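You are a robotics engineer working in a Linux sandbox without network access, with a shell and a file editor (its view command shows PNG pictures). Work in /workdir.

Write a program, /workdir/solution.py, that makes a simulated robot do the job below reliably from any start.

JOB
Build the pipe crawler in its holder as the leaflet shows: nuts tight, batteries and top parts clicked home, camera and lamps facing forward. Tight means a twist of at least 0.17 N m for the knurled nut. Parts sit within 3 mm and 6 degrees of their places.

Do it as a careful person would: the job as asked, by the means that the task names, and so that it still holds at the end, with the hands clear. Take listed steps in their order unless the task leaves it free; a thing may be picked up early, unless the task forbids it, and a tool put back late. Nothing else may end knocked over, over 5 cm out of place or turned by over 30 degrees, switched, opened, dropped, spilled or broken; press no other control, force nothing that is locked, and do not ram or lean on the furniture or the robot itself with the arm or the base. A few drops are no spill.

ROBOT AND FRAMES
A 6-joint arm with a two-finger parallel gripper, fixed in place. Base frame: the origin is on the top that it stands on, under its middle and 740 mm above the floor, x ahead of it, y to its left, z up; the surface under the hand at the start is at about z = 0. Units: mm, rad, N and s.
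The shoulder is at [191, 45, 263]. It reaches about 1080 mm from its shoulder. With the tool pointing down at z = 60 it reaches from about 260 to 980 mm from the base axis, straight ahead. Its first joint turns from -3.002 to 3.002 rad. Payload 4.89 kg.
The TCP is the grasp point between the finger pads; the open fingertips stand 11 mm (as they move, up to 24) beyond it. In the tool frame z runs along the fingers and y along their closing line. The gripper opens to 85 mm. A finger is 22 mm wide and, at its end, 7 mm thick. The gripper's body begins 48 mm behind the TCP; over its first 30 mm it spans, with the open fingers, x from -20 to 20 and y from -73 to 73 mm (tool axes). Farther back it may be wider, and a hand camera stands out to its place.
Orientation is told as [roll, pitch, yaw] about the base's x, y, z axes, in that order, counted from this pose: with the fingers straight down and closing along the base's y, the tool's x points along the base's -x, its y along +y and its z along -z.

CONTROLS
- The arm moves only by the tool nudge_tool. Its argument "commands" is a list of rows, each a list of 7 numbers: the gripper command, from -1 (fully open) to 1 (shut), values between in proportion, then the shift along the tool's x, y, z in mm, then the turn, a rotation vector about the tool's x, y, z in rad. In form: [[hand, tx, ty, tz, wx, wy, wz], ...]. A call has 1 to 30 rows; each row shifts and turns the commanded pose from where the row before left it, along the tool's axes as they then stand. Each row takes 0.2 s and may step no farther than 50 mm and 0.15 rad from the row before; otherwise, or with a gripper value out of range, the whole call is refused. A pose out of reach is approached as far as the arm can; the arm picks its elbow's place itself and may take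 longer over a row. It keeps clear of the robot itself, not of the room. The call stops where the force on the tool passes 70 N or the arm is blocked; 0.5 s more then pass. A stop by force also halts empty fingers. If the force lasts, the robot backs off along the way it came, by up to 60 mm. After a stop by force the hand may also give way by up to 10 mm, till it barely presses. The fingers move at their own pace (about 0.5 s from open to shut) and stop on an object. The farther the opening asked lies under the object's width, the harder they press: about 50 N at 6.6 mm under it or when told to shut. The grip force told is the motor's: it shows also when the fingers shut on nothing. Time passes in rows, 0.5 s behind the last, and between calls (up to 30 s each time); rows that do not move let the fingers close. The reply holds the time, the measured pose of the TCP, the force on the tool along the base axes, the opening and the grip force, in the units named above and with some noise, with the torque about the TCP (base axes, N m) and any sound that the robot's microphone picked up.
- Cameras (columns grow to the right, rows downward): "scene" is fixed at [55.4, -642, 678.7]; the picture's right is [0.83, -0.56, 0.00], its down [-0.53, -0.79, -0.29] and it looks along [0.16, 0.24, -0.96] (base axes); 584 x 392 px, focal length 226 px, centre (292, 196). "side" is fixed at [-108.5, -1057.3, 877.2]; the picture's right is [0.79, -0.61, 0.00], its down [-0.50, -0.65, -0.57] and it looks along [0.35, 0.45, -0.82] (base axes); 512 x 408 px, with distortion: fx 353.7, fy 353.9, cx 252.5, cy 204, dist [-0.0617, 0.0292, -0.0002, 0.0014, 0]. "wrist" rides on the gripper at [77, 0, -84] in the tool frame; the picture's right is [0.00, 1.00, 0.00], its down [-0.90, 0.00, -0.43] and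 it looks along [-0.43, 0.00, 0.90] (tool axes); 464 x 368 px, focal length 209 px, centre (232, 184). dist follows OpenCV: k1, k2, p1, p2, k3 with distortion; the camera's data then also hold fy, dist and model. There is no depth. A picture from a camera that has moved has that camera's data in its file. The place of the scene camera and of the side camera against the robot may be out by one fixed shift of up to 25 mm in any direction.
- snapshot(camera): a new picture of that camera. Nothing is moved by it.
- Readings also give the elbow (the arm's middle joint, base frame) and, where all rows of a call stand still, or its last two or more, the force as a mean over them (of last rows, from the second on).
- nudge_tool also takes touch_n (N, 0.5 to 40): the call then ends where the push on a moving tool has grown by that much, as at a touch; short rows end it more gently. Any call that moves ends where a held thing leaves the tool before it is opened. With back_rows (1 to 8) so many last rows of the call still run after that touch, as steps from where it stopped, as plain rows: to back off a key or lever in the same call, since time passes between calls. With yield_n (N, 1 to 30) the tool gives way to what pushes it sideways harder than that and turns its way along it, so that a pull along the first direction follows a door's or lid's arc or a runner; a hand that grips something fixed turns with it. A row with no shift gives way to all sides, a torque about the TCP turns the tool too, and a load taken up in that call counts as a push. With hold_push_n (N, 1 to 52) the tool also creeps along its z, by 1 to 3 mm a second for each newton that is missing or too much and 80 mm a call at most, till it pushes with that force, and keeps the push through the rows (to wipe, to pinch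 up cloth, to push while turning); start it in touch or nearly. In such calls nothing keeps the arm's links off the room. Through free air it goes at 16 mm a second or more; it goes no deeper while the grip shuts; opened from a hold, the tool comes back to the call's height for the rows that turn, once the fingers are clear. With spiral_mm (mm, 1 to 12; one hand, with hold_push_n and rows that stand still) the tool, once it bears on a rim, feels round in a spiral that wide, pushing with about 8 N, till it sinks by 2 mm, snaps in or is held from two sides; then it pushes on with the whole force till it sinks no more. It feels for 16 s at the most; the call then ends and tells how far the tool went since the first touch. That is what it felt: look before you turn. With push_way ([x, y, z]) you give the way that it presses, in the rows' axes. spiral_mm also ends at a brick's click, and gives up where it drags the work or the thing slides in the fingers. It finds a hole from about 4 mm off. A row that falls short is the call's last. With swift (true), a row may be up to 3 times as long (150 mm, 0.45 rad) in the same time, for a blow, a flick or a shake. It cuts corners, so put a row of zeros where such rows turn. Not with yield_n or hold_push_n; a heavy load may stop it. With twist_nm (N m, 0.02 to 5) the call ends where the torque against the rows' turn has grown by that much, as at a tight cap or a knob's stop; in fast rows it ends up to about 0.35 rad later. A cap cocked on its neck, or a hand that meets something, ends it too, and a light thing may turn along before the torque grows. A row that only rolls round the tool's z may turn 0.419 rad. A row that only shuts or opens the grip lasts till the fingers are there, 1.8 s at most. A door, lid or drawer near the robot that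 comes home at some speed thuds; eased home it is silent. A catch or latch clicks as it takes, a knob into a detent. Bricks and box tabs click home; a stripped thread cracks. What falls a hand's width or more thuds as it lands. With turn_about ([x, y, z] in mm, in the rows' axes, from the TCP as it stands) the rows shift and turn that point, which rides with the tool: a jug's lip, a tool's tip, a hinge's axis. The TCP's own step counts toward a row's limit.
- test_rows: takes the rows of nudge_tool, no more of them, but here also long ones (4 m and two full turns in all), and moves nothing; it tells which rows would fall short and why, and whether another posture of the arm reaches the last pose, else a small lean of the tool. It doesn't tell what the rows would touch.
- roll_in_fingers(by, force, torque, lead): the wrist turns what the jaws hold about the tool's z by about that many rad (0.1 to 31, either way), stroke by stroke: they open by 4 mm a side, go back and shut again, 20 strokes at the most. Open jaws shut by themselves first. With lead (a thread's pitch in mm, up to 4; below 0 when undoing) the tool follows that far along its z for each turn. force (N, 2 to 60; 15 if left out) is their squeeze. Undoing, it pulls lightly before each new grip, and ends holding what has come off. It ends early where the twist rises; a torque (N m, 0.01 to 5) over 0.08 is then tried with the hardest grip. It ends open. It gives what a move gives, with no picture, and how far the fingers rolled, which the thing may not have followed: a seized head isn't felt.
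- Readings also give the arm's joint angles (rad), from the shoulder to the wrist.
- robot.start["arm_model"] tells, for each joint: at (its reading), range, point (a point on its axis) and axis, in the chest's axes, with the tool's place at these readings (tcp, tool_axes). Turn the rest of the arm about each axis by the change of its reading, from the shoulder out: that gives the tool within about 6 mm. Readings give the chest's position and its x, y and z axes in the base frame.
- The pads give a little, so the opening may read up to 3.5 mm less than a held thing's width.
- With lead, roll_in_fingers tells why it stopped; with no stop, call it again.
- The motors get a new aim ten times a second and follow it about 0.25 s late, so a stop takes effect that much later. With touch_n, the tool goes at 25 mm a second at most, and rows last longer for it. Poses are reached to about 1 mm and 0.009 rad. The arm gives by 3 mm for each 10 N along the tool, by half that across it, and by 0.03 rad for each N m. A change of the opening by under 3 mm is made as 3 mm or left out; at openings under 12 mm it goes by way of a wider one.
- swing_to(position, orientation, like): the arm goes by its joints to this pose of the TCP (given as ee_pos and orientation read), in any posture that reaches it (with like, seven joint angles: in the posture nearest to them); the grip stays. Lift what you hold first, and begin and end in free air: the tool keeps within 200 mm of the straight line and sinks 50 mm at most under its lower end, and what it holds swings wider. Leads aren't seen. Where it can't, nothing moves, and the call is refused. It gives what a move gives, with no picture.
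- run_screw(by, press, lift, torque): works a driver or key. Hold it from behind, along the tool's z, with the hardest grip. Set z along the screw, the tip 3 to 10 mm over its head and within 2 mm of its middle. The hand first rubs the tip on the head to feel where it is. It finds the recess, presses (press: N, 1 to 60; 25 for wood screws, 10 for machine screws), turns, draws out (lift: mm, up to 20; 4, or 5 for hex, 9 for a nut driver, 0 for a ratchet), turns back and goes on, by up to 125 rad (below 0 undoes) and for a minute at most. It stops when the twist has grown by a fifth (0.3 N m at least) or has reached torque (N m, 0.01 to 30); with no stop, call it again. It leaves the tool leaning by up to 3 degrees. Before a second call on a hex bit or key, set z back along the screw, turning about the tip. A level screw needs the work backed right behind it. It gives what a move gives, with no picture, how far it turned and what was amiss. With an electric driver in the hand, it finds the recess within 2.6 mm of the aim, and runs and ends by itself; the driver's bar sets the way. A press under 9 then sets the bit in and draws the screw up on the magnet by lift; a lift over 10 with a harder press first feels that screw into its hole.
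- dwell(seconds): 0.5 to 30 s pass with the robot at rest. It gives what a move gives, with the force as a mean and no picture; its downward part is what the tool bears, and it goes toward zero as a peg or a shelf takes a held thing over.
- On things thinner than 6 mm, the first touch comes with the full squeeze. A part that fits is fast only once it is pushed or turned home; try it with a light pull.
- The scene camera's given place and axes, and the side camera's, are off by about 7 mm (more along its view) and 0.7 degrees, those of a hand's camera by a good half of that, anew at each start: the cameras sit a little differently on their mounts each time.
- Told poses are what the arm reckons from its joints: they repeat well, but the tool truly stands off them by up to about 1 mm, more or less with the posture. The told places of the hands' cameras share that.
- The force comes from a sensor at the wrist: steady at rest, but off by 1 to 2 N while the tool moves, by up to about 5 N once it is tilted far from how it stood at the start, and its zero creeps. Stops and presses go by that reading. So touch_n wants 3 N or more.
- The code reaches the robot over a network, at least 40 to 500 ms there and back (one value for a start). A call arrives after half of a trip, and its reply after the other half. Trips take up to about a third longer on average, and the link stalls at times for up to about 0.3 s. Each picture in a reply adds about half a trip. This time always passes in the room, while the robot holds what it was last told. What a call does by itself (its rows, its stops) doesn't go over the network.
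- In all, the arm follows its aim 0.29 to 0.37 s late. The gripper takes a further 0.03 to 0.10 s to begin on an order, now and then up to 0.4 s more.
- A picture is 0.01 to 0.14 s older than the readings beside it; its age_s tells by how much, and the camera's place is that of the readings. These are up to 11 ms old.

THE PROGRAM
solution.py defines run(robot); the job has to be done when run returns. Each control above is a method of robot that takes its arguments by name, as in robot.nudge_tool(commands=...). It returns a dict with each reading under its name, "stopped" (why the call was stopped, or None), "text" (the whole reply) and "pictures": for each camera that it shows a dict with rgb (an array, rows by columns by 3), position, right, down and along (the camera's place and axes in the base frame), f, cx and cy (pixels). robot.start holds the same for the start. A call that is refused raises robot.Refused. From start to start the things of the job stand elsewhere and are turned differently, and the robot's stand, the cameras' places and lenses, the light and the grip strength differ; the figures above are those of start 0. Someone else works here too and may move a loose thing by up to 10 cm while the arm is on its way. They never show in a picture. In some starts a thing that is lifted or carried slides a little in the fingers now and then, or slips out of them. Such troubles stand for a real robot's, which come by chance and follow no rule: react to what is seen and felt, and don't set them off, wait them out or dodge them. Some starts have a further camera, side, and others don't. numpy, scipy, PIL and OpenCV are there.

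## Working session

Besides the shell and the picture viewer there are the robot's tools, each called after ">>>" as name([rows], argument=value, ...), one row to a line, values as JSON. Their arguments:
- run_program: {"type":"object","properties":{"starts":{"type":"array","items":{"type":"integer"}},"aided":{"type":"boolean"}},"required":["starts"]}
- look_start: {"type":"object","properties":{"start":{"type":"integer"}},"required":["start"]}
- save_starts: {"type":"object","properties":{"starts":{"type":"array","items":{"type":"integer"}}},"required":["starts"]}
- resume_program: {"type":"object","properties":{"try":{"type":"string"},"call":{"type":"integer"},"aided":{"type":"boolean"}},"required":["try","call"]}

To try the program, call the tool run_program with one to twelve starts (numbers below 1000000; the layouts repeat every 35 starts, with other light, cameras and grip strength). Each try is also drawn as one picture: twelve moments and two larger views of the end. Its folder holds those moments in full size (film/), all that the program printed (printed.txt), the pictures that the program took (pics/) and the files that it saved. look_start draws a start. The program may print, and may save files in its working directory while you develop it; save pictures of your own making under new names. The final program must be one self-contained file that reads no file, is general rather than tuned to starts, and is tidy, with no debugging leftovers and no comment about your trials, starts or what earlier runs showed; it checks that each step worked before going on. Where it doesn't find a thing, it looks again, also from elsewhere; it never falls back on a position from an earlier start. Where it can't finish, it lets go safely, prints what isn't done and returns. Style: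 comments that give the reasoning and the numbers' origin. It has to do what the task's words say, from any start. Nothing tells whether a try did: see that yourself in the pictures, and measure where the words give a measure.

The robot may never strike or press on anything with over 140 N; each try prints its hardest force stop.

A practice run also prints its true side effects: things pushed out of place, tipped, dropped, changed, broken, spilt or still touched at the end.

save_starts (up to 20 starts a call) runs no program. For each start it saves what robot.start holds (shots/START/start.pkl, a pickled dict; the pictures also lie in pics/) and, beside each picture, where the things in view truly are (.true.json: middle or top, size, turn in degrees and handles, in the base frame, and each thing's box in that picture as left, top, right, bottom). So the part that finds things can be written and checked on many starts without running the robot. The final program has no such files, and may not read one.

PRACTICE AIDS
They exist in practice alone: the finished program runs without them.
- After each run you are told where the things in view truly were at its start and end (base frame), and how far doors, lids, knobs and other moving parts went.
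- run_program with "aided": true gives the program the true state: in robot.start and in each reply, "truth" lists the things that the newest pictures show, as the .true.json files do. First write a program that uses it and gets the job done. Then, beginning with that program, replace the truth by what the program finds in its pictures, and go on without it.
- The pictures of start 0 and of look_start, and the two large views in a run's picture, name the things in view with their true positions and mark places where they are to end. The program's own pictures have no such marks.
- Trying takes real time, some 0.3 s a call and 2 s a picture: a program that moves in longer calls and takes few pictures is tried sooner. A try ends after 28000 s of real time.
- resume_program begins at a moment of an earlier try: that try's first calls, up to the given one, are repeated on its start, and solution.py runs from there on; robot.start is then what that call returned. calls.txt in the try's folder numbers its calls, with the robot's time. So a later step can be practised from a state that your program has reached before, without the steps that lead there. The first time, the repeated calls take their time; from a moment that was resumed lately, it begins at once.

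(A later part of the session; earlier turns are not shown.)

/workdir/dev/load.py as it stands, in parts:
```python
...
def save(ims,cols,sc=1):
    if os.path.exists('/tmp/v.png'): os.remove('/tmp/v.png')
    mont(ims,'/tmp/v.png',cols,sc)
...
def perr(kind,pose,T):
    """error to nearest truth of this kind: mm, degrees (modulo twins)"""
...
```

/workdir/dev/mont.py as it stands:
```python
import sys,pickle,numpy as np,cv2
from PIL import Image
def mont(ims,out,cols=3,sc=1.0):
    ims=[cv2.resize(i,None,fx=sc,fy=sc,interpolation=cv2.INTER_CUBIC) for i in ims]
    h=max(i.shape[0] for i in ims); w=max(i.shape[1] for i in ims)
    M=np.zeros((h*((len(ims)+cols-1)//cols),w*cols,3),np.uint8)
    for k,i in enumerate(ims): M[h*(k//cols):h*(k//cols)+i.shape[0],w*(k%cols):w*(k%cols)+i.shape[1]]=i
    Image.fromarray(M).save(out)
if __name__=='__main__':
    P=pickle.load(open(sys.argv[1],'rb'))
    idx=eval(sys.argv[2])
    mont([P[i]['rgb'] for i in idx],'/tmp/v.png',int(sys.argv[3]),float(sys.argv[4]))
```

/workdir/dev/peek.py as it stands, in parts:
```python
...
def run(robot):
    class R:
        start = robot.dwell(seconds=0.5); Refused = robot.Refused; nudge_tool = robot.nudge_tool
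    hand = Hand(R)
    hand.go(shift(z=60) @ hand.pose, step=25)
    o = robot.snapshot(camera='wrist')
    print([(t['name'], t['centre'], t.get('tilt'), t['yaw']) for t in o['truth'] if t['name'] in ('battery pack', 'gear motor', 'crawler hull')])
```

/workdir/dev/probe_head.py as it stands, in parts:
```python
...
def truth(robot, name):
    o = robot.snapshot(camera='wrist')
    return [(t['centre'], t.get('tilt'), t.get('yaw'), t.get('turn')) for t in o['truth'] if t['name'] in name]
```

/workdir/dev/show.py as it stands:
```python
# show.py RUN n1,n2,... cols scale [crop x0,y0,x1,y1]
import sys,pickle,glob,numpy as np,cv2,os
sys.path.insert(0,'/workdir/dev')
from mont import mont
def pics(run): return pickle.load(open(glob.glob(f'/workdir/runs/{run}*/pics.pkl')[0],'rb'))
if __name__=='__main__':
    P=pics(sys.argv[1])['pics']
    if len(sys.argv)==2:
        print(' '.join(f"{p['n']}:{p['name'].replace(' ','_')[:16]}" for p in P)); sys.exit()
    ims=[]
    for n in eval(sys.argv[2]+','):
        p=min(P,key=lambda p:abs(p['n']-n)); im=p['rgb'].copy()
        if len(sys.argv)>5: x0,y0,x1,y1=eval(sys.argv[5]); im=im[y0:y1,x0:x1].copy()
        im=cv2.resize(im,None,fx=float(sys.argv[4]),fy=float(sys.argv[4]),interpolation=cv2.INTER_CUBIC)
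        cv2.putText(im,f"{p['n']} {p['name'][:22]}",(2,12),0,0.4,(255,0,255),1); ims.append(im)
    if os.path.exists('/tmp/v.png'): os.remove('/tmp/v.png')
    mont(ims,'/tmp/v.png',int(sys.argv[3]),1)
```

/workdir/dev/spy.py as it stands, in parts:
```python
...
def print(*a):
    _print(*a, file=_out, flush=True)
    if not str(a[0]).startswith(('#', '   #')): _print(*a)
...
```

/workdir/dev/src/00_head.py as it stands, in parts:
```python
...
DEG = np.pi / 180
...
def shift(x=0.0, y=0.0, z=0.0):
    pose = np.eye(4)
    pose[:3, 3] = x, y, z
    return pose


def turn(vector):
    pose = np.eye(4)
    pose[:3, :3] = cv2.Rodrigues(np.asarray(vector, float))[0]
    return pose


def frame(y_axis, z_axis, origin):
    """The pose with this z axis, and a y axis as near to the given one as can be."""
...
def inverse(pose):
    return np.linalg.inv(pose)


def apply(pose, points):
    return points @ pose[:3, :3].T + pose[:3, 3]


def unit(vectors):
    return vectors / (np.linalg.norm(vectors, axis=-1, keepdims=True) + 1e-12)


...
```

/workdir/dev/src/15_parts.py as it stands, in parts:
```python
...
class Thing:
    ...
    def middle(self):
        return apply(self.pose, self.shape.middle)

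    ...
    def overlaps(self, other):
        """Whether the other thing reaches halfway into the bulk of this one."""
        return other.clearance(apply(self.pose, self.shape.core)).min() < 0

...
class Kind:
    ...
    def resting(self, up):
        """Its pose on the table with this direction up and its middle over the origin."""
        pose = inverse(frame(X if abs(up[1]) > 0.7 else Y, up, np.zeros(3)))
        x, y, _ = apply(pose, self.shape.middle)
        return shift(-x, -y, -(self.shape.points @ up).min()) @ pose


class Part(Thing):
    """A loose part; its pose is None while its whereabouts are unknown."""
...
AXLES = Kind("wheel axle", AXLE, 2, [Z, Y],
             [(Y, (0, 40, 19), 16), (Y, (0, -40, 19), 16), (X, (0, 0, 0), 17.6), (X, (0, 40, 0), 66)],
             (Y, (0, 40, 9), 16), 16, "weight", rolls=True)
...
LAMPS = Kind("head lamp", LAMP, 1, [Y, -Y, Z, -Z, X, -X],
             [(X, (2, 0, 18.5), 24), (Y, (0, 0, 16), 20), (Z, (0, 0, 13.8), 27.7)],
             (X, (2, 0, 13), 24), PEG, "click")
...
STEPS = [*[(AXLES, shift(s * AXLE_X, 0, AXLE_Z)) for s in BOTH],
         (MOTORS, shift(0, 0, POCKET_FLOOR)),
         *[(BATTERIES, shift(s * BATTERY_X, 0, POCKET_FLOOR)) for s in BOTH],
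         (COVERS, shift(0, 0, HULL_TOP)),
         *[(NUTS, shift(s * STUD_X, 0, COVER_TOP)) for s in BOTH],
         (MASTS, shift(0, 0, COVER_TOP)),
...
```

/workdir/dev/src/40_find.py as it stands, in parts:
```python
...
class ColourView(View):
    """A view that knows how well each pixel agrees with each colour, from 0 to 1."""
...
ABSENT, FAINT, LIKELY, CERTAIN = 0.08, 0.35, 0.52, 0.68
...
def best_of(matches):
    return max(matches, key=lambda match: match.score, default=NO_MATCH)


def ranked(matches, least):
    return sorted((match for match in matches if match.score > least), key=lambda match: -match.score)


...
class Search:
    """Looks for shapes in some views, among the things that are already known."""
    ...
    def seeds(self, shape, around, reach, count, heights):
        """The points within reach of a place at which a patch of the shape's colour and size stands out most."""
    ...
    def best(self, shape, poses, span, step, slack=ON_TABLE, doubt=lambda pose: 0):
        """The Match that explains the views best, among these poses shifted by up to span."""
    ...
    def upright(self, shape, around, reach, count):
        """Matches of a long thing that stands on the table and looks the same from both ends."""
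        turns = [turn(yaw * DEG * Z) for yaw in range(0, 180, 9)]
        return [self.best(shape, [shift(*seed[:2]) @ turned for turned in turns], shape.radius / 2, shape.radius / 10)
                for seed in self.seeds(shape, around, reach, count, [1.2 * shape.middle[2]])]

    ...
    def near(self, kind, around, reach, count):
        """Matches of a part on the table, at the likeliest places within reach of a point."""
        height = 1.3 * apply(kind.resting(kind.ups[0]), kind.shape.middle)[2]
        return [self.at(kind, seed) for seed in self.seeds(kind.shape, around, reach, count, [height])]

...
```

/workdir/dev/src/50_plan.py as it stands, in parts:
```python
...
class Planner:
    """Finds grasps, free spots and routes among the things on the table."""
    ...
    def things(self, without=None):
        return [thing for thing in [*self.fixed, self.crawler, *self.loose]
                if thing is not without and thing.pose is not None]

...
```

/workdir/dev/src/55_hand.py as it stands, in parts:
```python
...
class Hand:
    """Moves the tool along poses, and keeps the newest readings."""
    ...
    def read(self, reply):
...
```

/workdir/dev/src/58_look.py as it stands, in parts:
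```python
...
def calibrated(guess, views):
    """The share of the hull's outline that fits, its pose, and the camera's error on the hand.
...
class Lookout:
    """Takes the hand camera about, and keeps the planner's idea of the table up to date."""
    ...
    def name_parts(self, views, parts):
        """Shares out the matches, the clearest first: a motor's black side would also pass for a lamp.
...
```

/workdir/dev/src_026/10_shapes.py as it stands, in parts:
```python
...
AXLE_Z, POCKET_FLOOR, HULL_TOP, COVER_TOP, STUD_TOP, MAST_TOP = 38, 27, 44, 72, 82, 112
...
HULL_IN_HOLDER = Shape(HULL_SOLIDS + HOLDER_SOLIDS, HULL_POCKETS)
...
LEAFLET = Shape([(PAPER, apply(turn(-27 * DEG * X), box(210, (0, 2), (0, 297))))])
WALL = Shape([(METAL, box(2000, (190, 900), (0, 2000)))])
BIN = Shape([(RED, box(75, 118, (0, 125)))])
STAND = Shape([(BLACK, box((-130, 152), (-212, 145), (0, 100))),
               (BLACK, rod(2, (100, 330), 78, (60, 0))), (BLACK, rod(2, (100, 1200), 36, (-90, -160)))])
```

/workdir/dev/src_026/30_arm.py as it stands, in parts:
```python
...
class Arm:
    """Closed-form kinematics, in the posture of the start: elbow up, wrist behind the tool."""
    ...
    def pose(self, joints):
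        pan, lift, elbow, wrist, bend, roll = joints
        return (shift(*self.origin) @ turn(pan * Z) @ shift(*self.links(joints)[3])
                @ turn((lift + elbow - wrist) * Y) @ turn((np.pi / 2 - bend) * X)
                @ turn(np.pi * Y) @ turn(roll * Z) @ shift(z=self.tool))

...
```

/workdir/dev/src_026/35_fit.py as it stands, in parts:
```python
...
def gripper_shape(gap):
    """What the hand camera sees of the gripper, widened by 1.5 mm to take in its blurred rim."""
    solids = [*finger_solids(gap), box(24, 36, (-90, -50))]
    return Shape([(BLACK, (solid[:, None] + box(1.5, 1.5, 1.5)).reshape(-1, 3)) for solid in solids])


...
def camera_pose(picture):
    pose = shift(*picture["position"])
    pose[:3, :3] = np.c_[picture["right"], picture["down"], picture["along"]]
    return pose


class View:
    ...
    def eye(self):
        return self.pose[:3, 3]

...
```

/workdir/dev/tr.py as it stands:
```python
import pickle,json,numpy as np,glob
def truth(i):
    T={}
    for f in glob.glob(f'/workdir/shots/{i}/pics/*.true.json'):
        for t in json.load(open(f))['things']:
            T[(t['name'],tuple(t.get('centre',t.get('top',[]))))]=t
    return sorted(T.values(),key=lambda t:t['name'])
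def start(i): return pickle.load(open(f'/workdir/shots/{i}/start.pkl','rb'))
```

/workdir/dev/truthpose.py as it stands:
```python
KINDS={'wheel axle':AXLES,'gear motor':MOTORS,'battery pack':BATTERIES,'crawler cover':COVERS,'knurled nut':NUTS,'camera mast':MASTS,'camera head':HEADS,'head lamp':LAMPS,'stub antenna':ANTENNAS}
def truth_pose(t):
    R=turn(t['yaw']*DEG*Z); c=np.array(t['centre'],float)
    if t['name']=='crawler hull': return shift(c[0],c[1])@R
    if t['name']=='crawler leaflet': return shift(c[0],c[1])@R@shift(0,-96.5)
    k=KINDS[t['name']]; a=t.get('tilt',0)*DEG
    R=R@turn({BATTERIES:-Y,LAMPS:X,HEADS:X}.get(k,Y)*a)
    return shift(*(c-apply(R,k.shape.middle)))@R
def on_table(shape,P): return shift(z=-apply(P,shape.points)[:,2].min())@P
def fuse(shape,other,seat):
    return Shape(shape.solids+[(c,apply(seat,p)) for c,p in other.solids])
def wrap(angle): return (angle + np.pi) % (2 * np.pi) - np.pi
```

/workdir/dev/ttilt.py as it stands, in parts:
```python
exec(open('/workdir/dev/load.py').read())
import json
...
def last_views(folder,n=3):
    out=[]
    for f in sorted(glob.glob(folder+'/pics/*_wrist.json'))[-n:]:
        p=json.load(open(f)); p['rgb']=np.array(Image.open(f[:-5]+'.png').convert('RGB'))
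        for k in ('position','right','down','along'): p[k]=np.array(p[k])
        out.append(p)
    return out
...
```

```bash
cd /workdir/dev; head -56 ../runs/033_start433/calls.txt | awk '{printf "%s:%s:%s ", $1,$2,substr($4,1,2)} END{print ""}'; head -8 ../runs/035_start433/log.txt | cut -c1-300; grep -h "name_parts" ../runs/0{16,17,24,26,28,29,35}_start*/log.txt | grep -c None;  grep -h "name_parts" ../runs/0{16,17,24,26,28,29,35}_start*/log.txt | grep "axle.*motor.*cover" | grep "None\|!!" | cut -c1-330 | head -20; sed -n '/^class ColourView/,/^class Search/p' ../solution.py
```

```text
1:2.7:nu 2:5.7:nu 3:6.0:sn 4:12.2:nu 5:12.4:sn 6:15.1:nu 7:15.3:sn 8:21.6:nu 9:21.8:sn 10:24.5:nu 11:24.7:sn 12:31.0:nu 13:31.2:sn 14:35.1:nu 15:35.3:sn 16:42.4:nu 17:43.9:nu 18:44.1:sn 19:47.4:nu 20:47.5:sn 21:52.7:nu 22:52.9:sn 23:56.6:nu 24:56.8:sn 25:59.7:nu 26:59.9:sn 27:62.8:nu 28:63.0:sn 29:65.5:nu 30:65.7:sn 31:68.6:nu 32:68.8:sn 33:71.3:nu 34:71.5:sn 35:107.6:nu 36:107.9:sn 37:111.4:nu 38:111.6:sn 39:114.5:nu 40:114.8:sn 41:117.6:nu 42:117.8:sn 43:120.3:nu 44:120.5:sn 45:127.7:nu 46:131.2:nu 47:131.3:sn 48:138.6:nu 49:142.3:nu 50:142.5:sn 51:176.0:nu 52:176.2:sn 53:181.7:nu 54:182.9:nu 55:185.2:nu 56:189.6:nu 
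#3 t=5 find_hull [0.73, 0.32, 0.26, 0.22, 0.0, 0.0, 0.73] [ 4.5 -5.8 -0.1] [-0.2  0.2  0.1] 
#11 t=24 find_surroundings [0.55, 0.27, 0.58] [array([-91., 226.]), array([-91., 226.]), array([539., 312.])] cpu 3
#20 t=46 calibrate [  4.1  -2.5 -12. ] [-0.1  0.1  0.1] hull [ 0.1  0.2 -0. ] [ 0.2  0.1 -0.1] 
#34 t=70 name_parts 7 axle 0.77 axle 0.00 (None) motor 0.68 pack 0.64 pack 0.62 cover 0.87 nut 0.83 nut 0.81 mast 0.69 head 0.79 antenna 0.75 lamp 0.80 lamp 0.00 (None) cpu 39
#50 t=140 name_parts 7 axle 0.00 axle 0.73 motor 0.00 pack 0.00 pack 0.00 cover 0.00 nut 0.00 nut 0.00 mast 0.00 head 0.00 antenna 0.00 lamp 0.00 lamp 0.67 cpu 8
#52 t=155 locate wheel axle [0.77, 0.77] True err [0.8 0.4 0.2] 0deg tilt 0/0 z 33 
   #54 clasp gap 16.8 lean 0 force 48.4
#55 t=164 take seat  gap 16.8 of 16  r 544  
33
#35 t=78 name_parts 7 axle 0.67 axle 0.63 motor 0.70 pack 0.74 pack 0.72 cover 0.79 nut 0.68 nut 0.67 mast 0.00 (None) head 0.73 antenna 0.68 lamp 0.68 lamp 0.60 cpu 28
#34 t=61 name_parts 7 axle 0.69 axle 0.69 motor 0.58 pack 0.61 pack 0.60 cover 0.80 nut 0.71 nut 0.71 mast 0.69 head 0.68 antenna 0.70 lamp 0.71 lamp 0.54 (err [  86.4 -349.7    2. ] 169deg tilt 90/90 z 10 !!) cpu 28
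#32 t=55 name_parts 7 axle 0.74 axle 0.73 motor 0.00 (None) pack 0.73 pack 0.70 cover 0.83 nut 0.82 nut 0.78 mast 0.66 head 0.79 antenna 0.81 lamp 0.79 lamp 0.74 cpu 24
#32 t=58 name_parts 7 axle 0.69 axle 0.00 (None) motor 0.60 pack 0.76 pack 0.72 cover 0.78 nut 0.71 nut 0.69 mast 0.59 head 0.76 antenna 0.68 lamp 0.67 lamp 0.66 cpu 26
#32 t=56 name_parts 7 axle 0.77 axle 0.00 (None) motor 0.67 pack 0.80 pack 0.78 cover 0.85 nut 0.83 nut 0.80 mast 0.68 head 0.75 antenna 0.80 lamp 0.81 lamp 0.76 cpu 25
#33 t=52 name_parts 8 axle 0.74 axle 0.00 (None) motor 0.65 pack 0.76 pack 0.71 cover 0.84 nut 0.78 nut 0.76 mast 0.68 head 0.80 antenna 0.76 lamp 0.82 lamp 0.66 (err [1.2 3.1 1.8] 90deg tilt 90/90 z 10 !!) cpu 27
#51 t=118 name_parts 8 axle 0.00 axle 0.00 (None) motor 0.00 pack 0.00 pack 0.00 cover 0.00 nut 0.00 nut 0.00 mast 0.00 head 0.00 antenna 0.00 lamp 0.00 lamp 0.00 (err [1.2 3.1 1.8] 90deg tilt 90/90 z 10 !!) 
#33 t=59 name_parts 8 axle 0.00 (None) axle 0.00 (None) motor 0.70 pack 0.76 pack 0.74 cover 0.82 nut 0.77 nut 0.77 mast 0.59 head 0.73 antenna 0.77 lamp 0.74 lamp 0.72 cpu 28
#51 t=128 name_parts 8 axle 0.71 axle 0.00 (None) motor 0.00 pack 0.00 pack 0.00 cover 0.00 nut 0.00 nut 0.00 mast 0.00 head 0.00 antenna 0.00 lamp 0.00 lamp 0.00 cpu 5
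#31 t=53 name_parts 7 axle 0.71 axle 0.71 motor 0.60 pack 0.72 pack 0.00 (None) cover 0.78 nut 0.79 nut 0.74 mast 0.62 head 0.76 antenna 0.71 lamp 0.72 lamp 0.68 cpu 37
#32 t=58 name_parts 7 axle 0.78 axle 0.73 motor 0.72 pack 0.80 pack 0.00 (None) cover 0.89 nut 0.83 nut 0.83 mast 0.71 head 0.80 antenna 0.67 lamp 0.79 lamp 0.78 cpu 33
#32 t=60 name_parts 7 axle 0.77 axle 0.75 motor 0.75 pack 0.81 pack 0.74 cover 0.85 nut 0.83 nut 0.82 mast 0.67 head 0.77 antenna 0.81 lamp 0.73 (err [-2.9 -0.9  2. ] 90deg tilt 90/90 z 10 !!) lamp 0.67 cpu 32
#32 t=67 name_parts 7 axle 0.72 axle 0.00 (None) motor 0.65 pack 0.75 pack 0.73 cover 0.80 nut 0.71 nut 0.67 mast 0.57 head 0.70 antenna 0.73 lamp 0.69 lamp 0.61 cpu 32
#33 t=56 name_parts 7 axle 0.68 axle 0.00 (None) motor 0.68 pack 0.83 pack 0.80 cover 0.85 nut 0.82 nut 0.82 mast 0.69 head 0.69 antenna 0.80 lamp 0.79 lamp 0.78 cpu 30
#38 t=81 name_parts 7 axle 0.69 axle 0.66 (err [-2.8  2.6  0.2] 1deg tilt 0/0 z 33 !!) motor 0.68 pack 0.70 pack 0.64 cover 0.80 nut 0.78 nut 0.68 mast 0.58 head 0.78 antenna 0.72 lamp 0.70 lamp 0.65 cpu 29
#33 t=55 name_parts 8 axle 0.74 axle 0.71 motor 0.69 pack 0.78 pack 0.77 cover 0.85 nut 0.78 nut 0.77 mast 0.00 (None) head 0.71 antenna 0.77 lamp 0.74 lamp 0.70 cpu 35
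#34 t=71 name_parts 7 axle 0.67 axle 0.64 motor 0.57 pack 0.58 pack 0.00 (None) cover 0.72 nut 0.65 nut 0.64 mast 0.64 head 0.61 antenna 0.62 lamp 0.66 lamp 0.54 (err [-1.4 -3.1  2.1] 179deg tilt 90/90 z 10 !!) cpu 53
#50 t=143 name_parts 7 axle 0.00 axle 0.00 motor 0.00 pack 0.00 pack 0.54 cover 0.00 nut 0.00 nut 0.00 mast 0.00 head 0.00 antenna 0.00 lamp 0.00 lamp 0.00 (err [-1.4 -3.1  2.1] 179deg tilt 90/90 z 10 !!) 
#32 t=66 name_parts 7 axle 0.71 axle 0.70 motor 0.00 (None) pack 0.73 pack 0.70 cover 0.81 nut 0.76 nut 0.75 mast 0.68 head 0.77 antenna 0.76 lamp 0.75 lamp 0.68 cpu 43
#32 t=56 name_parts 7 axle 0.70 axle 0.00 (None) motor 0.68 pack 0.80 (err [ 2.5 -2.5  0.2] 0deg tilt 90/90 z 12 !!) pack 0.78 cover 0.83 nut 0.76 (err [ 2.2 -2.9 -0.3] 0deg tilt 0/0 z 8 !!) nut 0.75 mast 0.60 head 0.81 antenna 0.74 lamp 0.75 lamp 0.70 cpu 35
class ColourView(View):
    """A view that knows how well each pixel agrees with each colour, from 0 to 1."""

    def __init__(self, picture, work, error=np.eye(4), robot=(), things=()):
        super().__init__(picture, error, robot)
        self.layers = {}
        tones = np.log(cv2.GaussianBlur(self.rgb, (0, 0), 0.6) + 12) @ TONES    # 12 damps the grain in the dark
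        tones -= self.bench_tone(tones, work, things)
        tones[..., 2] += 0.065 * np.clip(tones[..., 0], -0.8, 0.4)              # shade is a little yellower
        self.colours = np.zeros((len(PALETTE), *tones.shape[:2]), np.float32)
        for colour, ranges in PALETTE.items():
            low, high = np.array(ranges, np.float32).T
            blur = np.float32((0.2, 0.03, 0.03) if colour in (BENCH, PAPER) else (0.2, 0.07, 0.07))
            self.colours[colour] = np.exp(-(((tones - np.clip(tones, low, high)) / blur) ** 2).sum(-1))
        self.colours[:BENCH] *= 1 - self.colours[BENCH]
        self.colours[PAPER] = np.delete(self.colours, (METAL, BENCH), 0).max(0)  # with the kit printed on it
        self.strange = 1 - cv2.dilate(self.colours[BENCH], np.ones((5, 5)))      # colours bleed by 2 pixels

    def pixel_grid(self, step):
        return np.mgrid[:self.size[1]:step, :self.size[0]:step][::-1].transpose(1, 2, 0)

    def bench_tone(self, tones, work, things):
        """The commonest beige among the pixels that may show the table round the work."""
        pixels, tones = self.pixel_grid(5).reshape(-1, 2), tones[::5, ::5].reshape(-1, 3)
        rays = self.rays(pixels)
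        spots = self.eye - rays * self.eye[2] / np.minimum(rays[:, 2:], -0.01)
        weights = (np.exp(-((spots - work) ** 2).sum(1) / 400 ** 2 - ((tones[:, 1:] - BEIGE) ** 2).sum(1) / 0.1 ** 2)
                   * np.isinf(self.nearest(pixels, things)) * ramp(tones[:, 0], 3.7, 4.3) + 1e-12)
        counts, *bins = np.histogram2d(*tones[:, 1:].T, 60, np.c_[BEIGE - 0.15, BEIGE + 0.15], weights=weights)
        peak = np.unravel_index(cv2.GaussianBlur(counts, (0, 0), 3).argmax(), counts.shape)
        weights *= np.exp(-((tones[:, 1:] - (bins[0][peak[0]], bins[1][peak[1]])) ** 2).sum(1) / 0.03 ** 2) + 1e-12
        return np.average(tones, axis=0, weights=weights).astype(np.float32)

    def known(self, things):
        """The depth and colour of the robot and these things, at every second pixel."""
        grid = self.pixel_grid(2)
        depth, colour = np.full(grid.shape[:2], np.inf, np.float32), np.full(grid.shape[:2], -1)
        for thing in [*self.robot, *things]:
            key = thing.shape, thing.pose.tobytes()
            if key not in self.layers:
                rays = self.rays(grid.reshape(-1, 2))
                near = np.flatnonzero(self.passes(rays, thing))
                layer = np.full((len(rays), 2), 1e6, np.float32)
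                layer[near] = np.transpose(thing.hit(self.eye, rays[near]))
                layer[np.isinf(layer[:, 0])] = 1e6
                # One cell more all round takes in the blurred rim.
                layer = layer.reshape(grid.shape)
                layer = np.where(layer < 1e6, layer, cv2.erode(layer, np.ones((3, 3))))
                covered = np.nonzero(layer[..., 0] < 1e6)
                self.layers[key] = covered, *layer[covered].T
            covered, depths, colours = self.layers[key]
            colour[covered] = np.where(depths < depth[covered], colours, colour[covered])
            depth[covered] = np.minimum(depths, depth[covered])
        return depth, colour

    def tell(self, points, colours, known):
        """How well each point shows its colour, how strange it looks, and whether the picture can tell.

        It can't where a known thing hides the point, or lies behind it and may look the same.
        """
        pixels = self.project(points)
        column, row = np.moveaxis(np.clip(pixels + 0.5, 0, self.size - 1).astype(int), -1, 0)
        depth, behind = self.depth(points), known[1][row // 2, column // 2]
        telling = (self.frames(pixels) & (depth > 20) & (depth < known[0][row // 2, column // 2])
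                   & (behind != colours) & (behind != PAPER) & ((behind != METAL) | (colours != BLACK)))
        strange = self.strange[row, column] * (behind < 0)
        return self.colours[colours, row, column] * telling, strange * telling, telling

    def samples(self, thing, count=400):
        """Points all over the thing as it shows from here and in a ring round it, with its colours."""
        ahead = thing.middle - self.eye
        plane = frame(thing.pose[:3, np.abs(ahead @ thing.pose[:3, :3] / np.ptp(thing.shape.points, axis=0)).argmin()],
                      ahead, self.eye)
        corners = apply(inverse(plane) @ thing.pose, thing.shape.points)
        corners = corners[:, :2] / np.maximum(corners[:, 2:], 0.3 * np.linalg.norm(ahead))
        low, high = corners.min(0), corners.max(0)
        cell = np.sqrt((high - low).prod() / count)
        ring = round(np.sqrt(count) / 10)
        grid = np.meshgrid(*[np.arange(a - (ring - 0.5) * cell, b + ring * cell, cell) for a, b in zip(low, high)], 1)
        rays = np.concatenate(grid, axis=-1) @ plane[:3, :3].T
        layer = np.transpose(thing.hit(self.eye, rays.reshape(-1, 3))).reshape(*rays.shape[:2], 2)
        inside = np.isfinite(layer[..., 0])
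        layer = np.where(inside[..., None], layer, 1e6).astype(np.float32)
        for _ in range(ring):
            layer = np.where(layer < 1e6, layer, cv2.erode(layer, np.ones((3, 3))))
        used = layer[..., 0] < 1e6
        return self.eye + rays[used] * layer[used][:, :1], layer[used][:, 1].astype(int), inside[used]


Match = collections.namedtuple("Match", "score pose")
NO_MATCH, NO_SHIFT = Match(0.0, None), np.zeros((1, 3))
# A thing that is there scores 0.55 to 0.9, a look-alike under 0.5 as a rule, bare bench under 0.2.
ABSENT, FAINT, LIKELY, CERTAIN = 0.08, 0.35, 0.52, 0.68
SCATTER = 0.04      # by how much one reading of the pictures has to beat a likelier one
UNUSUAL = 0.03      # what a reading loses for an unlikely side up: under the scatter, so it only breaks ties


def best_of(matches):
    return max(matches, key=lambda match: match.score, default=NO_MATCH)


def ranked(matches, least):
    return sorted((match for match in matches if match.score > least), key=lambda match: -match.score)


def shifts_within(span, step, rising=False):
    """A level disc of shifts, or a ball."""
    steps = np.arange(-round(span / step), round(span / step) + 1) * step
    shifts = np.array(list(itertools.product(steps, steps, steps if rising else [0])))
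    return shifts[np.linalg.norm(shifts, axis=1) < span + step / 2]


class Search:
```

```bash
cd /workdir/dev; nproc; cat > tsurv2.py <<'EOF'
"""Replays the survey on the pictures of unaided tries. Truth = the layout's saved start."""
exec(open('/workdir/dev/load.py').read())
import json
from PIL import Image
def all_truth(s):
    T={}
    for k in range(s%35,55,35):
        for t in truth(k): T[(t['name'],tuple(np.round(np.array(t['centre'])/3)))]=t
    out=[]
    for t in T.values():
        if not any(o['name']==t['name'] and np.linalg.norm(np.array(o['centre'])-t['centre'])<6 for o in out): out.append(t)
    return out
def pictures(folder):
    calls=[l.split() for l in open(folder+'/calls.txt')]
    snaps=[int(c[0]) for c in calls if c[3]=='snapshot']
    fs=sorted(glob.glob(folder+'/pics/*_wrist.json'))
    out=[]
    for n,f in zip([0]+snaps,fs[:34]):
        p=json.load(open(f)); p['rgb']=np.array(Image.open(f[:-5]+'.png').convert('RGB')); p['n']=n; p['t']=float(calls[n-1][1]) if n else 0
        for k in ('position','right','down','along'): p[k]=np.array(p[k])
        out.append(p)
    return out
def scene(folder):
    """sweeps (lists of pictures), hull pose, camera error, fixed things"""
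    s=int(folder.split('start')[-1]); P=pictures(folder); st=start(s%35)
    tool0=frame(Y,-Z,np.zeros(3)); c0=camera_pose(P[0])
    cit=np.eye(4); cit[:3,:3]=np.c_[(0,1,0),(-0.9,0,-0.43),(-0.43,0,0.9)]; cit[:3,:3]=unit(cit[:3,:3].T).T; cit[:3,3]=(77,0,-84)
    cit=inverse(Hand(type('R',(),{'start':st})).pose)@camera_pose(st['pictures']['wrist'])
    for p in P: p['tool']=camera_pose(p)@inverse(cit)
    aim=lambda p,away: apply(p['tool'],np.array([0,0,away]))
    cal=[p for p in P if abs(aim(p,120)[2]-HULL_TOP)<6 and p['n']>4][:4]
    work=np.mean([aim(p,120) for p in cal],0)*(1,1,0)
    rest=[p for p in P if p['n']>cal[-1]['n']]
    ring=list(itertools.takewhile(lambda p: abs(aim(p,230)[2])<8,rest))
    cut=next((k+1 for k,(a,b) in enumerate(zip(ring,ring[1:])) if b['t']-a['t']>17),len(ring))
    mk=lambda p,err=np.eye(4),things=(): ColourView(p,work,err,[Thing(gripper_shape(85),p['tool']),Thing(STAND,np.eye(4))],things)
    T=all_truth(s); L=[t for t in T if t['name']=='crawler leaflet']
    views=[mk(p) for p in cal]
    guess=best_of(Search(views[:1],[]).upright(HULL_IN_HOLDER,work,60,2)).pose
    share,H,err=calibrated(guess,views)
    sur=[mk(p) for p in P if 3<p['n']<cal[0]['n']][-4:]
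    places=[H@turn(h*np.pi*Z)@shift(y=200)@turn(y*DEG*Z) for h in (0,1) for y in range(-12,13,6)]
    se=Search(sur,[Thing(STAND,np.eye(4)),Thing(HULL_IN_HOLDER,H)],on_bench=False)
    leaf=best_of(se.best(LEAFLET,q,380,20) for q in (places[:5],places[5:]))
    if apply(inverse(H),leaf.pose[:3,3])[1]<0: H=H@turn(np.pi*Z)
    bins=ranked(Search(sur,[Thing(STAND,np.eye(4)),Thing(HULL_IN_HOLDER,H),Thing(LEAFLET,leaf.pose)],on_bench=False).upright(BIN,work,900,2),FAINT)
    return dict(s=s,sweeps=[x for x in (ring[:cut],ring[cut:]) if x],cal=cal,H=H,err=err,leaf=leaf.pose,bin=bins[0].pose if bins else None,work=work,T=T,share=share)
def lookout(S):
    L=Lookout.__new__(Lookout); st=start(S['s']%35); L.arm=Arm(st); L.plan=Planner(L.arm,shift(*st['ee_pos'])); L.crawler=L.plan.crawler
    L.crawler.pose=S['H']; L.work=S['work']; L.camera_error=S['err']
    L.plan.fixed+=[Thing(LEAFLET,S['leaf']),Thing(WALL,S['leaf'])]+([Thing(BIN,S['bin'])] if S['bin'] is not None else [])
    L.plan.loose=[Part(k) for k,_ in STEPS]
    L.mk=lambda p: ColourView(p,L.work,S['err'],[Thing(gripper_shape(85),p['tool']),Thing(STAND,np.eye(4))],L.plan.things())
    return L
def report(L,S):
    out=[]
    for p in L.plan.loose:
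        if p.pose is None: out.append(p.kind.name.split()[-1]+':None'); continue
        d,a,t=perr(p.kind,p.pose,S['T'])
        if d>8: out.append(f"{p.kind.name.split()[-1]}:off {d:.0f} at {p.middle.round()}")
    return out
def prepare(folder):
    try: return scene(folder)
    except Exception as e: print(folder,repr(e)); return None
def bench(S):
    L=lookout(S); t=time.process_time(); res=[]
    for sweep in S['sweeps']:
        if any(p.pose is None for p in L.plan.loose):
            L.name_parts([L.mk(p) for p in sweep],L.plan.loose); res.append(report(L,S))
    return f"{S['s']} views {[len(x) for x in S['sweeps']]} {res} cpu {time.process_time()-t:.0f}"
if len(sys.argv)>1:
    import multiprocessing as mp
    if sys.argv[1]=='prepare':
        with mp.Pool() as pool: D=[x for x in pool.map(prepare,sorted(glob.glob('/workdir/runs/03[013]_start*'))) if x]
        pickle.dump(D,open('/workdir/dev/surveys.pkl','wb')); print(len(D),[round(S['share'],2) for S in D])
    else:
        D=pickle.load(open('/workdir/dev/surveys.pkl','rb'))
        with mp.Pool() as pool:
            for line in pool.imap(bench,D): print(line,flush=True)
EOF
time OMP_NUM_THREADS=1 python3 tsurv2.py prepare
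```

```text
2
36 [np.float64(0.76), np.float64(0.79), np.float64(0.69), np.float64(0.73), np.float64(0.8), np.float64(0.73), np.float64(0.75), np.float64(0.72), np.float64(0.74), np.float64(0.73), np.float64(0.69), np.float64(0.82), np.float64(0.72), np.float64(0.78), np.float64(0.72), np.float64(0.77), np.float64(0.77), np.float64(0.79), np.float64(0.7), np.float64(0.74), np.float64(0.77), np.float64(0.7), np.float64(0.77), np.float64(0.68), np.float64(0.81), np.float64(0.81), np.float64(0.7), np.float64(0.8), np.float64(0.69), np.float64(0.76), np.float64(0.79), np.float64(0.8), np.float64(0.81), np.float64(0.84), np.float64(0.79), np.float64(0.84)]
real	1m42.920s
user	2m54.804s
sys	0m8.640s
```

```bash
cd /workdir/dev; time OMP_NUM_THREADS=1 timeout 570 python3 tsurv2.py bench | tee surv_before.txt
```

```text
400 views [7, 7] [['axle:None', 'axle:None'], []] cpu 45
401 views [7] [[]] cpu 36
402 views [7] [[]] cpu 41
403 views [8, 8] [[]] cpu 35
404 views [7] [['axle:None']] cpu 33
405 views [8, 8] [['axle:None', 'axle:None'], []] cpu 51
406 views [7, 7] [[]] cpu 34
407 views [8] [[]] cpu 35
408 views [7] [[]] cpu 33
409 views [7, 7] [['pack:None'], []] cpu 56
410 views [8] [[]] cpu 37
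411 views [7, 7] [['pack:None'], []] cpu 42
412 views [8] [[]] cpu 43
413 views [7] [[]] cpu 34
414 views [7] [[]] cpu 29
415 views [8] [[]] cpu 42
416 views [7, 7] [[]] cpu 37
417 views [7] [[]] cpu 35
418 views [7, 7] [['mast:off 678 at [ 134. -788.   12.]']] cpu 42
419 views [7] [[]] cpu 42
420 views [7] [[]] cpu 45
421 views [7] [[]] cpu 41
422 views [8, 8] [['pack:None'], []] cpu 42
423 views [7] [[]] cpu 41
424 views [7, 7] [[]] cpu 32
425 views [8] [[]] cpu 36
426 views [6, 6] [['axle:None'], []] cpu 44
real	9m30.035s
user	0m1.080s
sys	0m0.385s
```

```bash
cd /workdir/dev; ./py <<'EOF'
exec(open('tsurv2.py').read())
D={S['s']:S for S in pickle.load(open('surveys.pkl','rb'))}
S=D[433]; L=lookout(S)
for sweep in S['sweeps']:
    views=[L.mk(p) for p in sweep]
    for rnd in range(3):
        missing = collections.Counter(part.kind for part in L.plan.loose if part.pose is None)
        if not missing: break
        search = Search(views, L.plan.things()); offers=[]
        for kind,count in missing.items():
            ms=search.near(kind,L.work,650,count+3)
            if kind in (AXLES,LAMPS):
                h=1.3 * apply(kind.resting(kind.ups[0]), kind.shape.middle)[2]
                print(rnd,kind.name,[(tuple(sd[:2].round()),round(float(m.score),2)) for sd,m in zip(search.seeds(kind.shape,L.work,650,count+3,[h]),ms)])
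            offers+=[(m,kind) for m in ranked(ms,LIKELY)]
        for match, kind in sorted(offers, key=lambda offer: -offer[0].score):
            part = next((part for part in L.plan.loose if part.kind is kind and part.pose is None), None)
            if part and not any(Thing(kind.shape, match.pose).overlaps(thing) for thing in L.plan.things()): part.pose = match.pose
        if not offers: break
    print(report(L,S))
print([(t['name'],t['centre']) for t in S['T'] if 'axle' in t['name'] or 'lamp' in t['name']])
save([p['rgb'] for sw in S['sweeps'] for p in sw],4,1)
EOF
```

```text
0 wheel axle [((np.float64(980.0), np.float64(-539.0)), 0.16), ((np.float64(841.0), np.float64(-655.0)), 0.29), ((np.float64(819.0), np.float64(-553.0)), 0.51), ((np.float64(514.0), np.float64(-233.0)), 0.78), ((np.float64(645.0), np.float64(-357.0)), 0.76)]
0 head lamp [((np.float64(546.0), np.float64(-100.0)), 0.54), ((np.float64(752.0), np.float64(-272.0)), 0.82), ((np.float64(679.0), np.float64(-97.0)), 0.48), ((np.float64(813.0), np.float64(-541.0)), 0.52), ((np.float64(841.0), np.float64(-585.0)), 0.44)]
['lamp:off 208 at [ 546. -100.   10.]']
['lamp:off 208 at [ 546. -100.   10.]']
[('head lamp', [659.0, -274.0, 10.0]), ('head lamp', [756.0, -273.0, 10.0]), ('wheel axle', [614.0, -384.0, 33.0]), ('wheel axle', [547.0, -242.0, 33.0])]
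```

View /tmp/v.png

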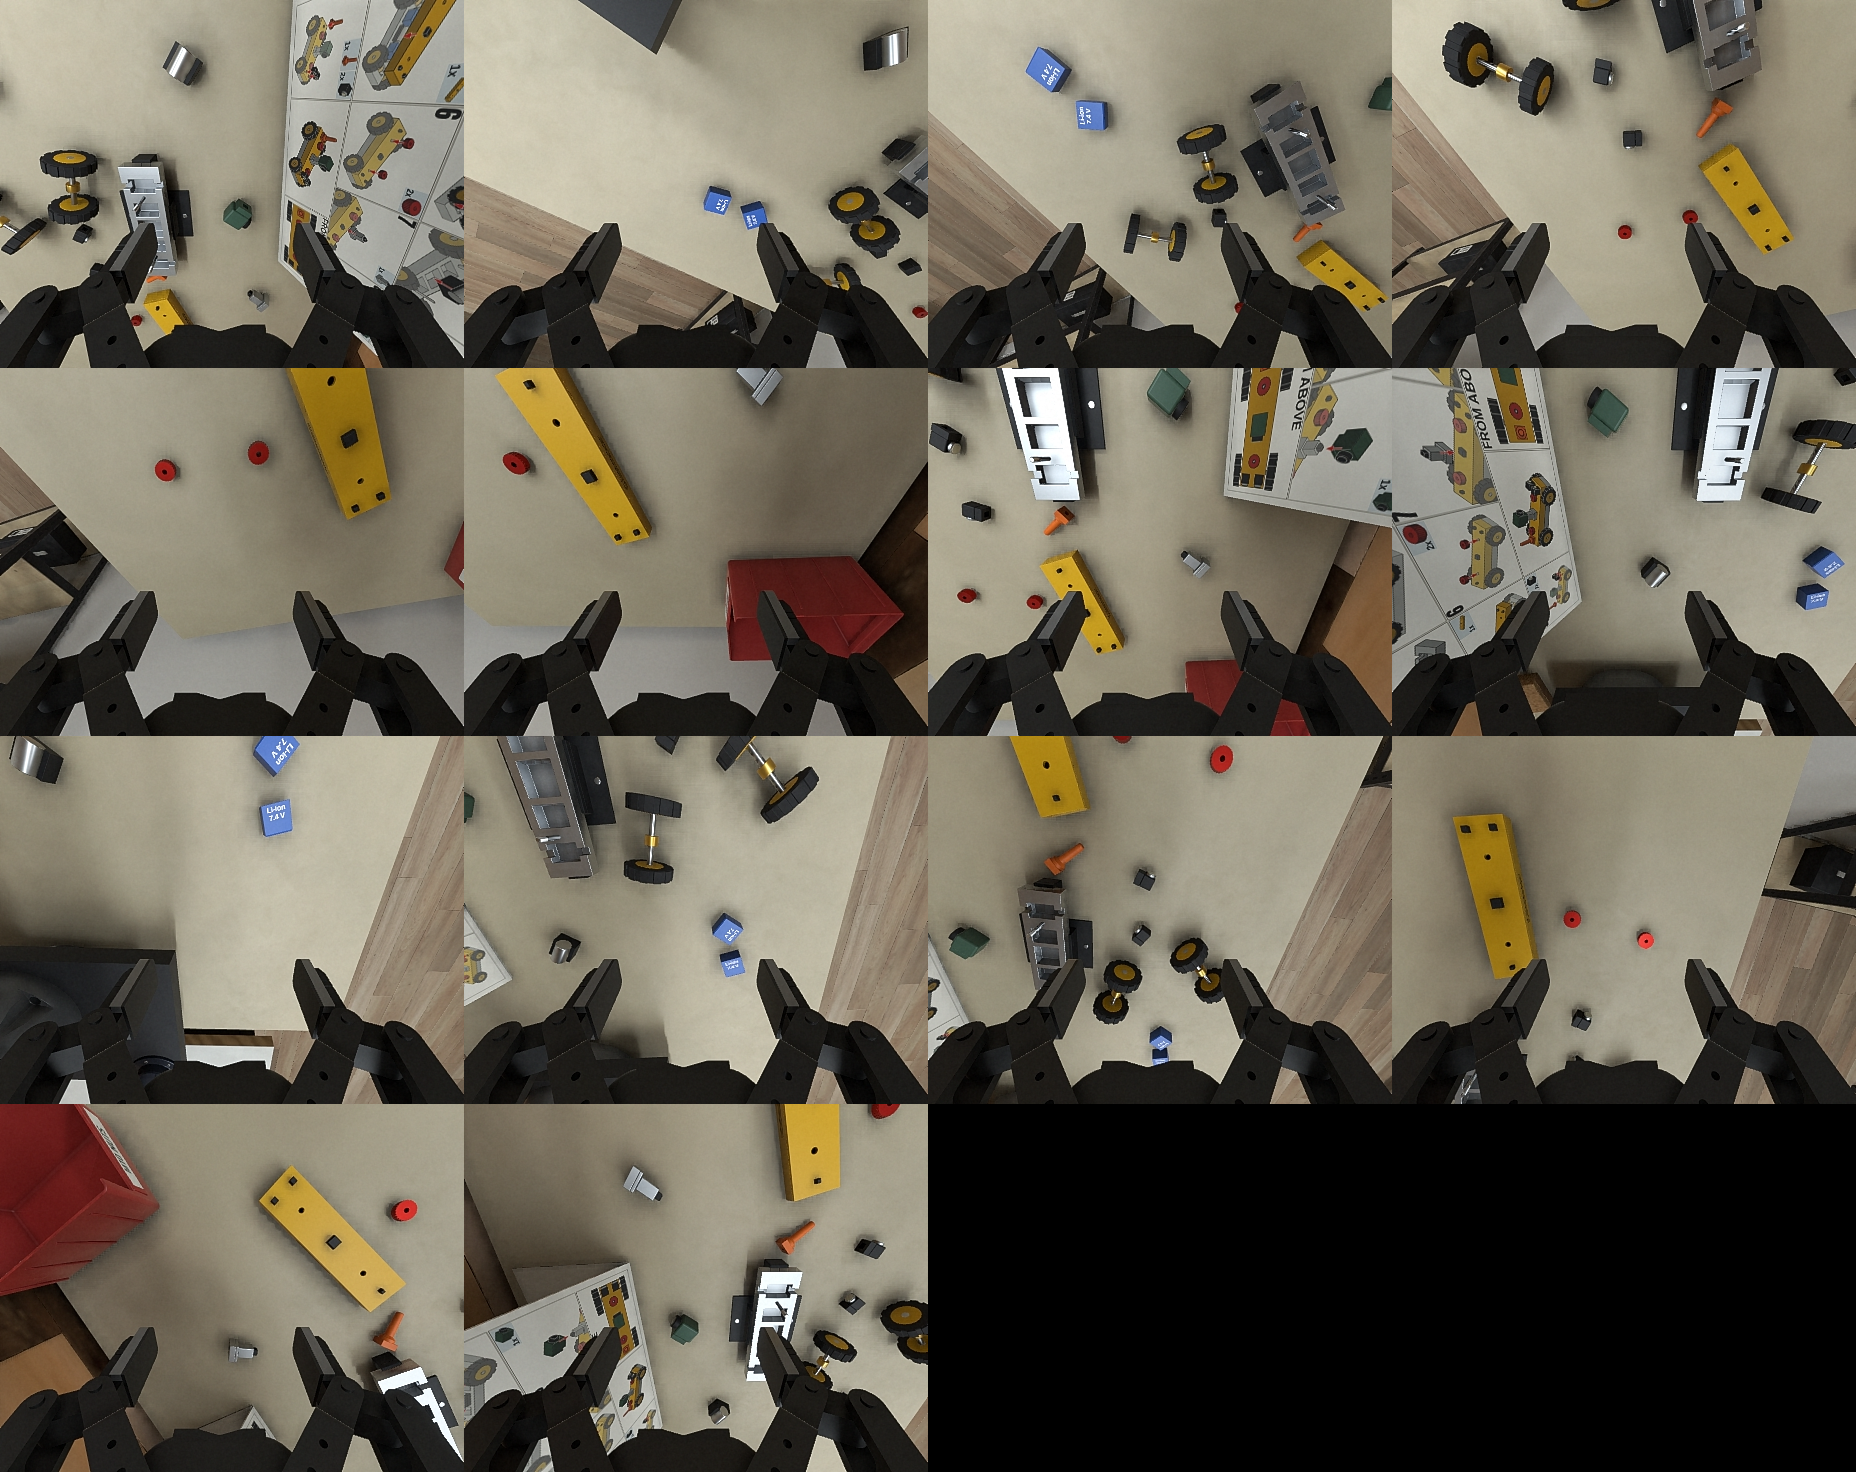

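```bash
cd /workdir/dev; sed -n 320,362p ../runs/033_start432/calls.txt | awk '{printf "%s:%s:%s ", $1,$2,substr($4,1,2)} END{print ""}'; ./py <<'EOF'
from PIL import Image
import json,numpy as np
from mont import mont
import cv2
ims=[]
for n in (372,378,383,388,405,410):
    f=f'/workdir/runs/033_start432/pics/{n}_wrist'; print(n,json.load(open(f+'.json'))['position'])
    im=np.array(Image.open(f+'.png').convert('RGB'))[130:290,152:312]
    im=cv2.resize(im,None,fx=3.5,fy=3.5,interpolation=cv2.INTER_CUBIC); cv2.putText(im,str(n),(4,16),0,0.6,(255,0,255),1); ims.append(im)
mont(ims,'/tmp/v.png',3,1)
EOF
```

```text
320:1129.4:nu 321:1132.8:nu 322:1132.9:sn 323:1138.3:nu 324:1139.6:nu 325:1141.6:nu 326:1144.0:nu 327:1144.2:sn 328:1148.4:nu 329:1149.4:nu 330:1151.6:nu 331:1154.2:nu 332:1154.4:sn 333:1158.8:nu 334:1159.8:nu 335:1161.9:nu 336:1164.2:nu 337:1164.3:sn 338:1168.2:nu 339:1170.9:nu 340:1172.0:nu 341:1174.0:nu 342:1175.8:nu 343:1176.0:sn 344:1182.2:nu 345:1182.4:sn 346:1187.0:nu 347:1187.1:sn 348:1191.8:nu 349:1191.9:sn 350:1196.5:nu 351:1196.7:sn 352:1218.9:nu 353:1219.1:sn 354:1224.4:nu 355:1225.6:nu 356:1227.5:nu 357:1230.2:nu 358:1230.3:sn 359:1234.6:nu 360:1237.8:nu 361:1255.8:nu 362:1256.8:nu 
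372 [516.7, 6.1, 209.5]
378 [572.5, -193.9, 281.2]
383 [491.6, 8.2, 208.9]
388 [481.3, -30.1, 209.1]
405 [558.7, 46.5, 209.3]
410 [573.1, -194.0, 280.7]
```

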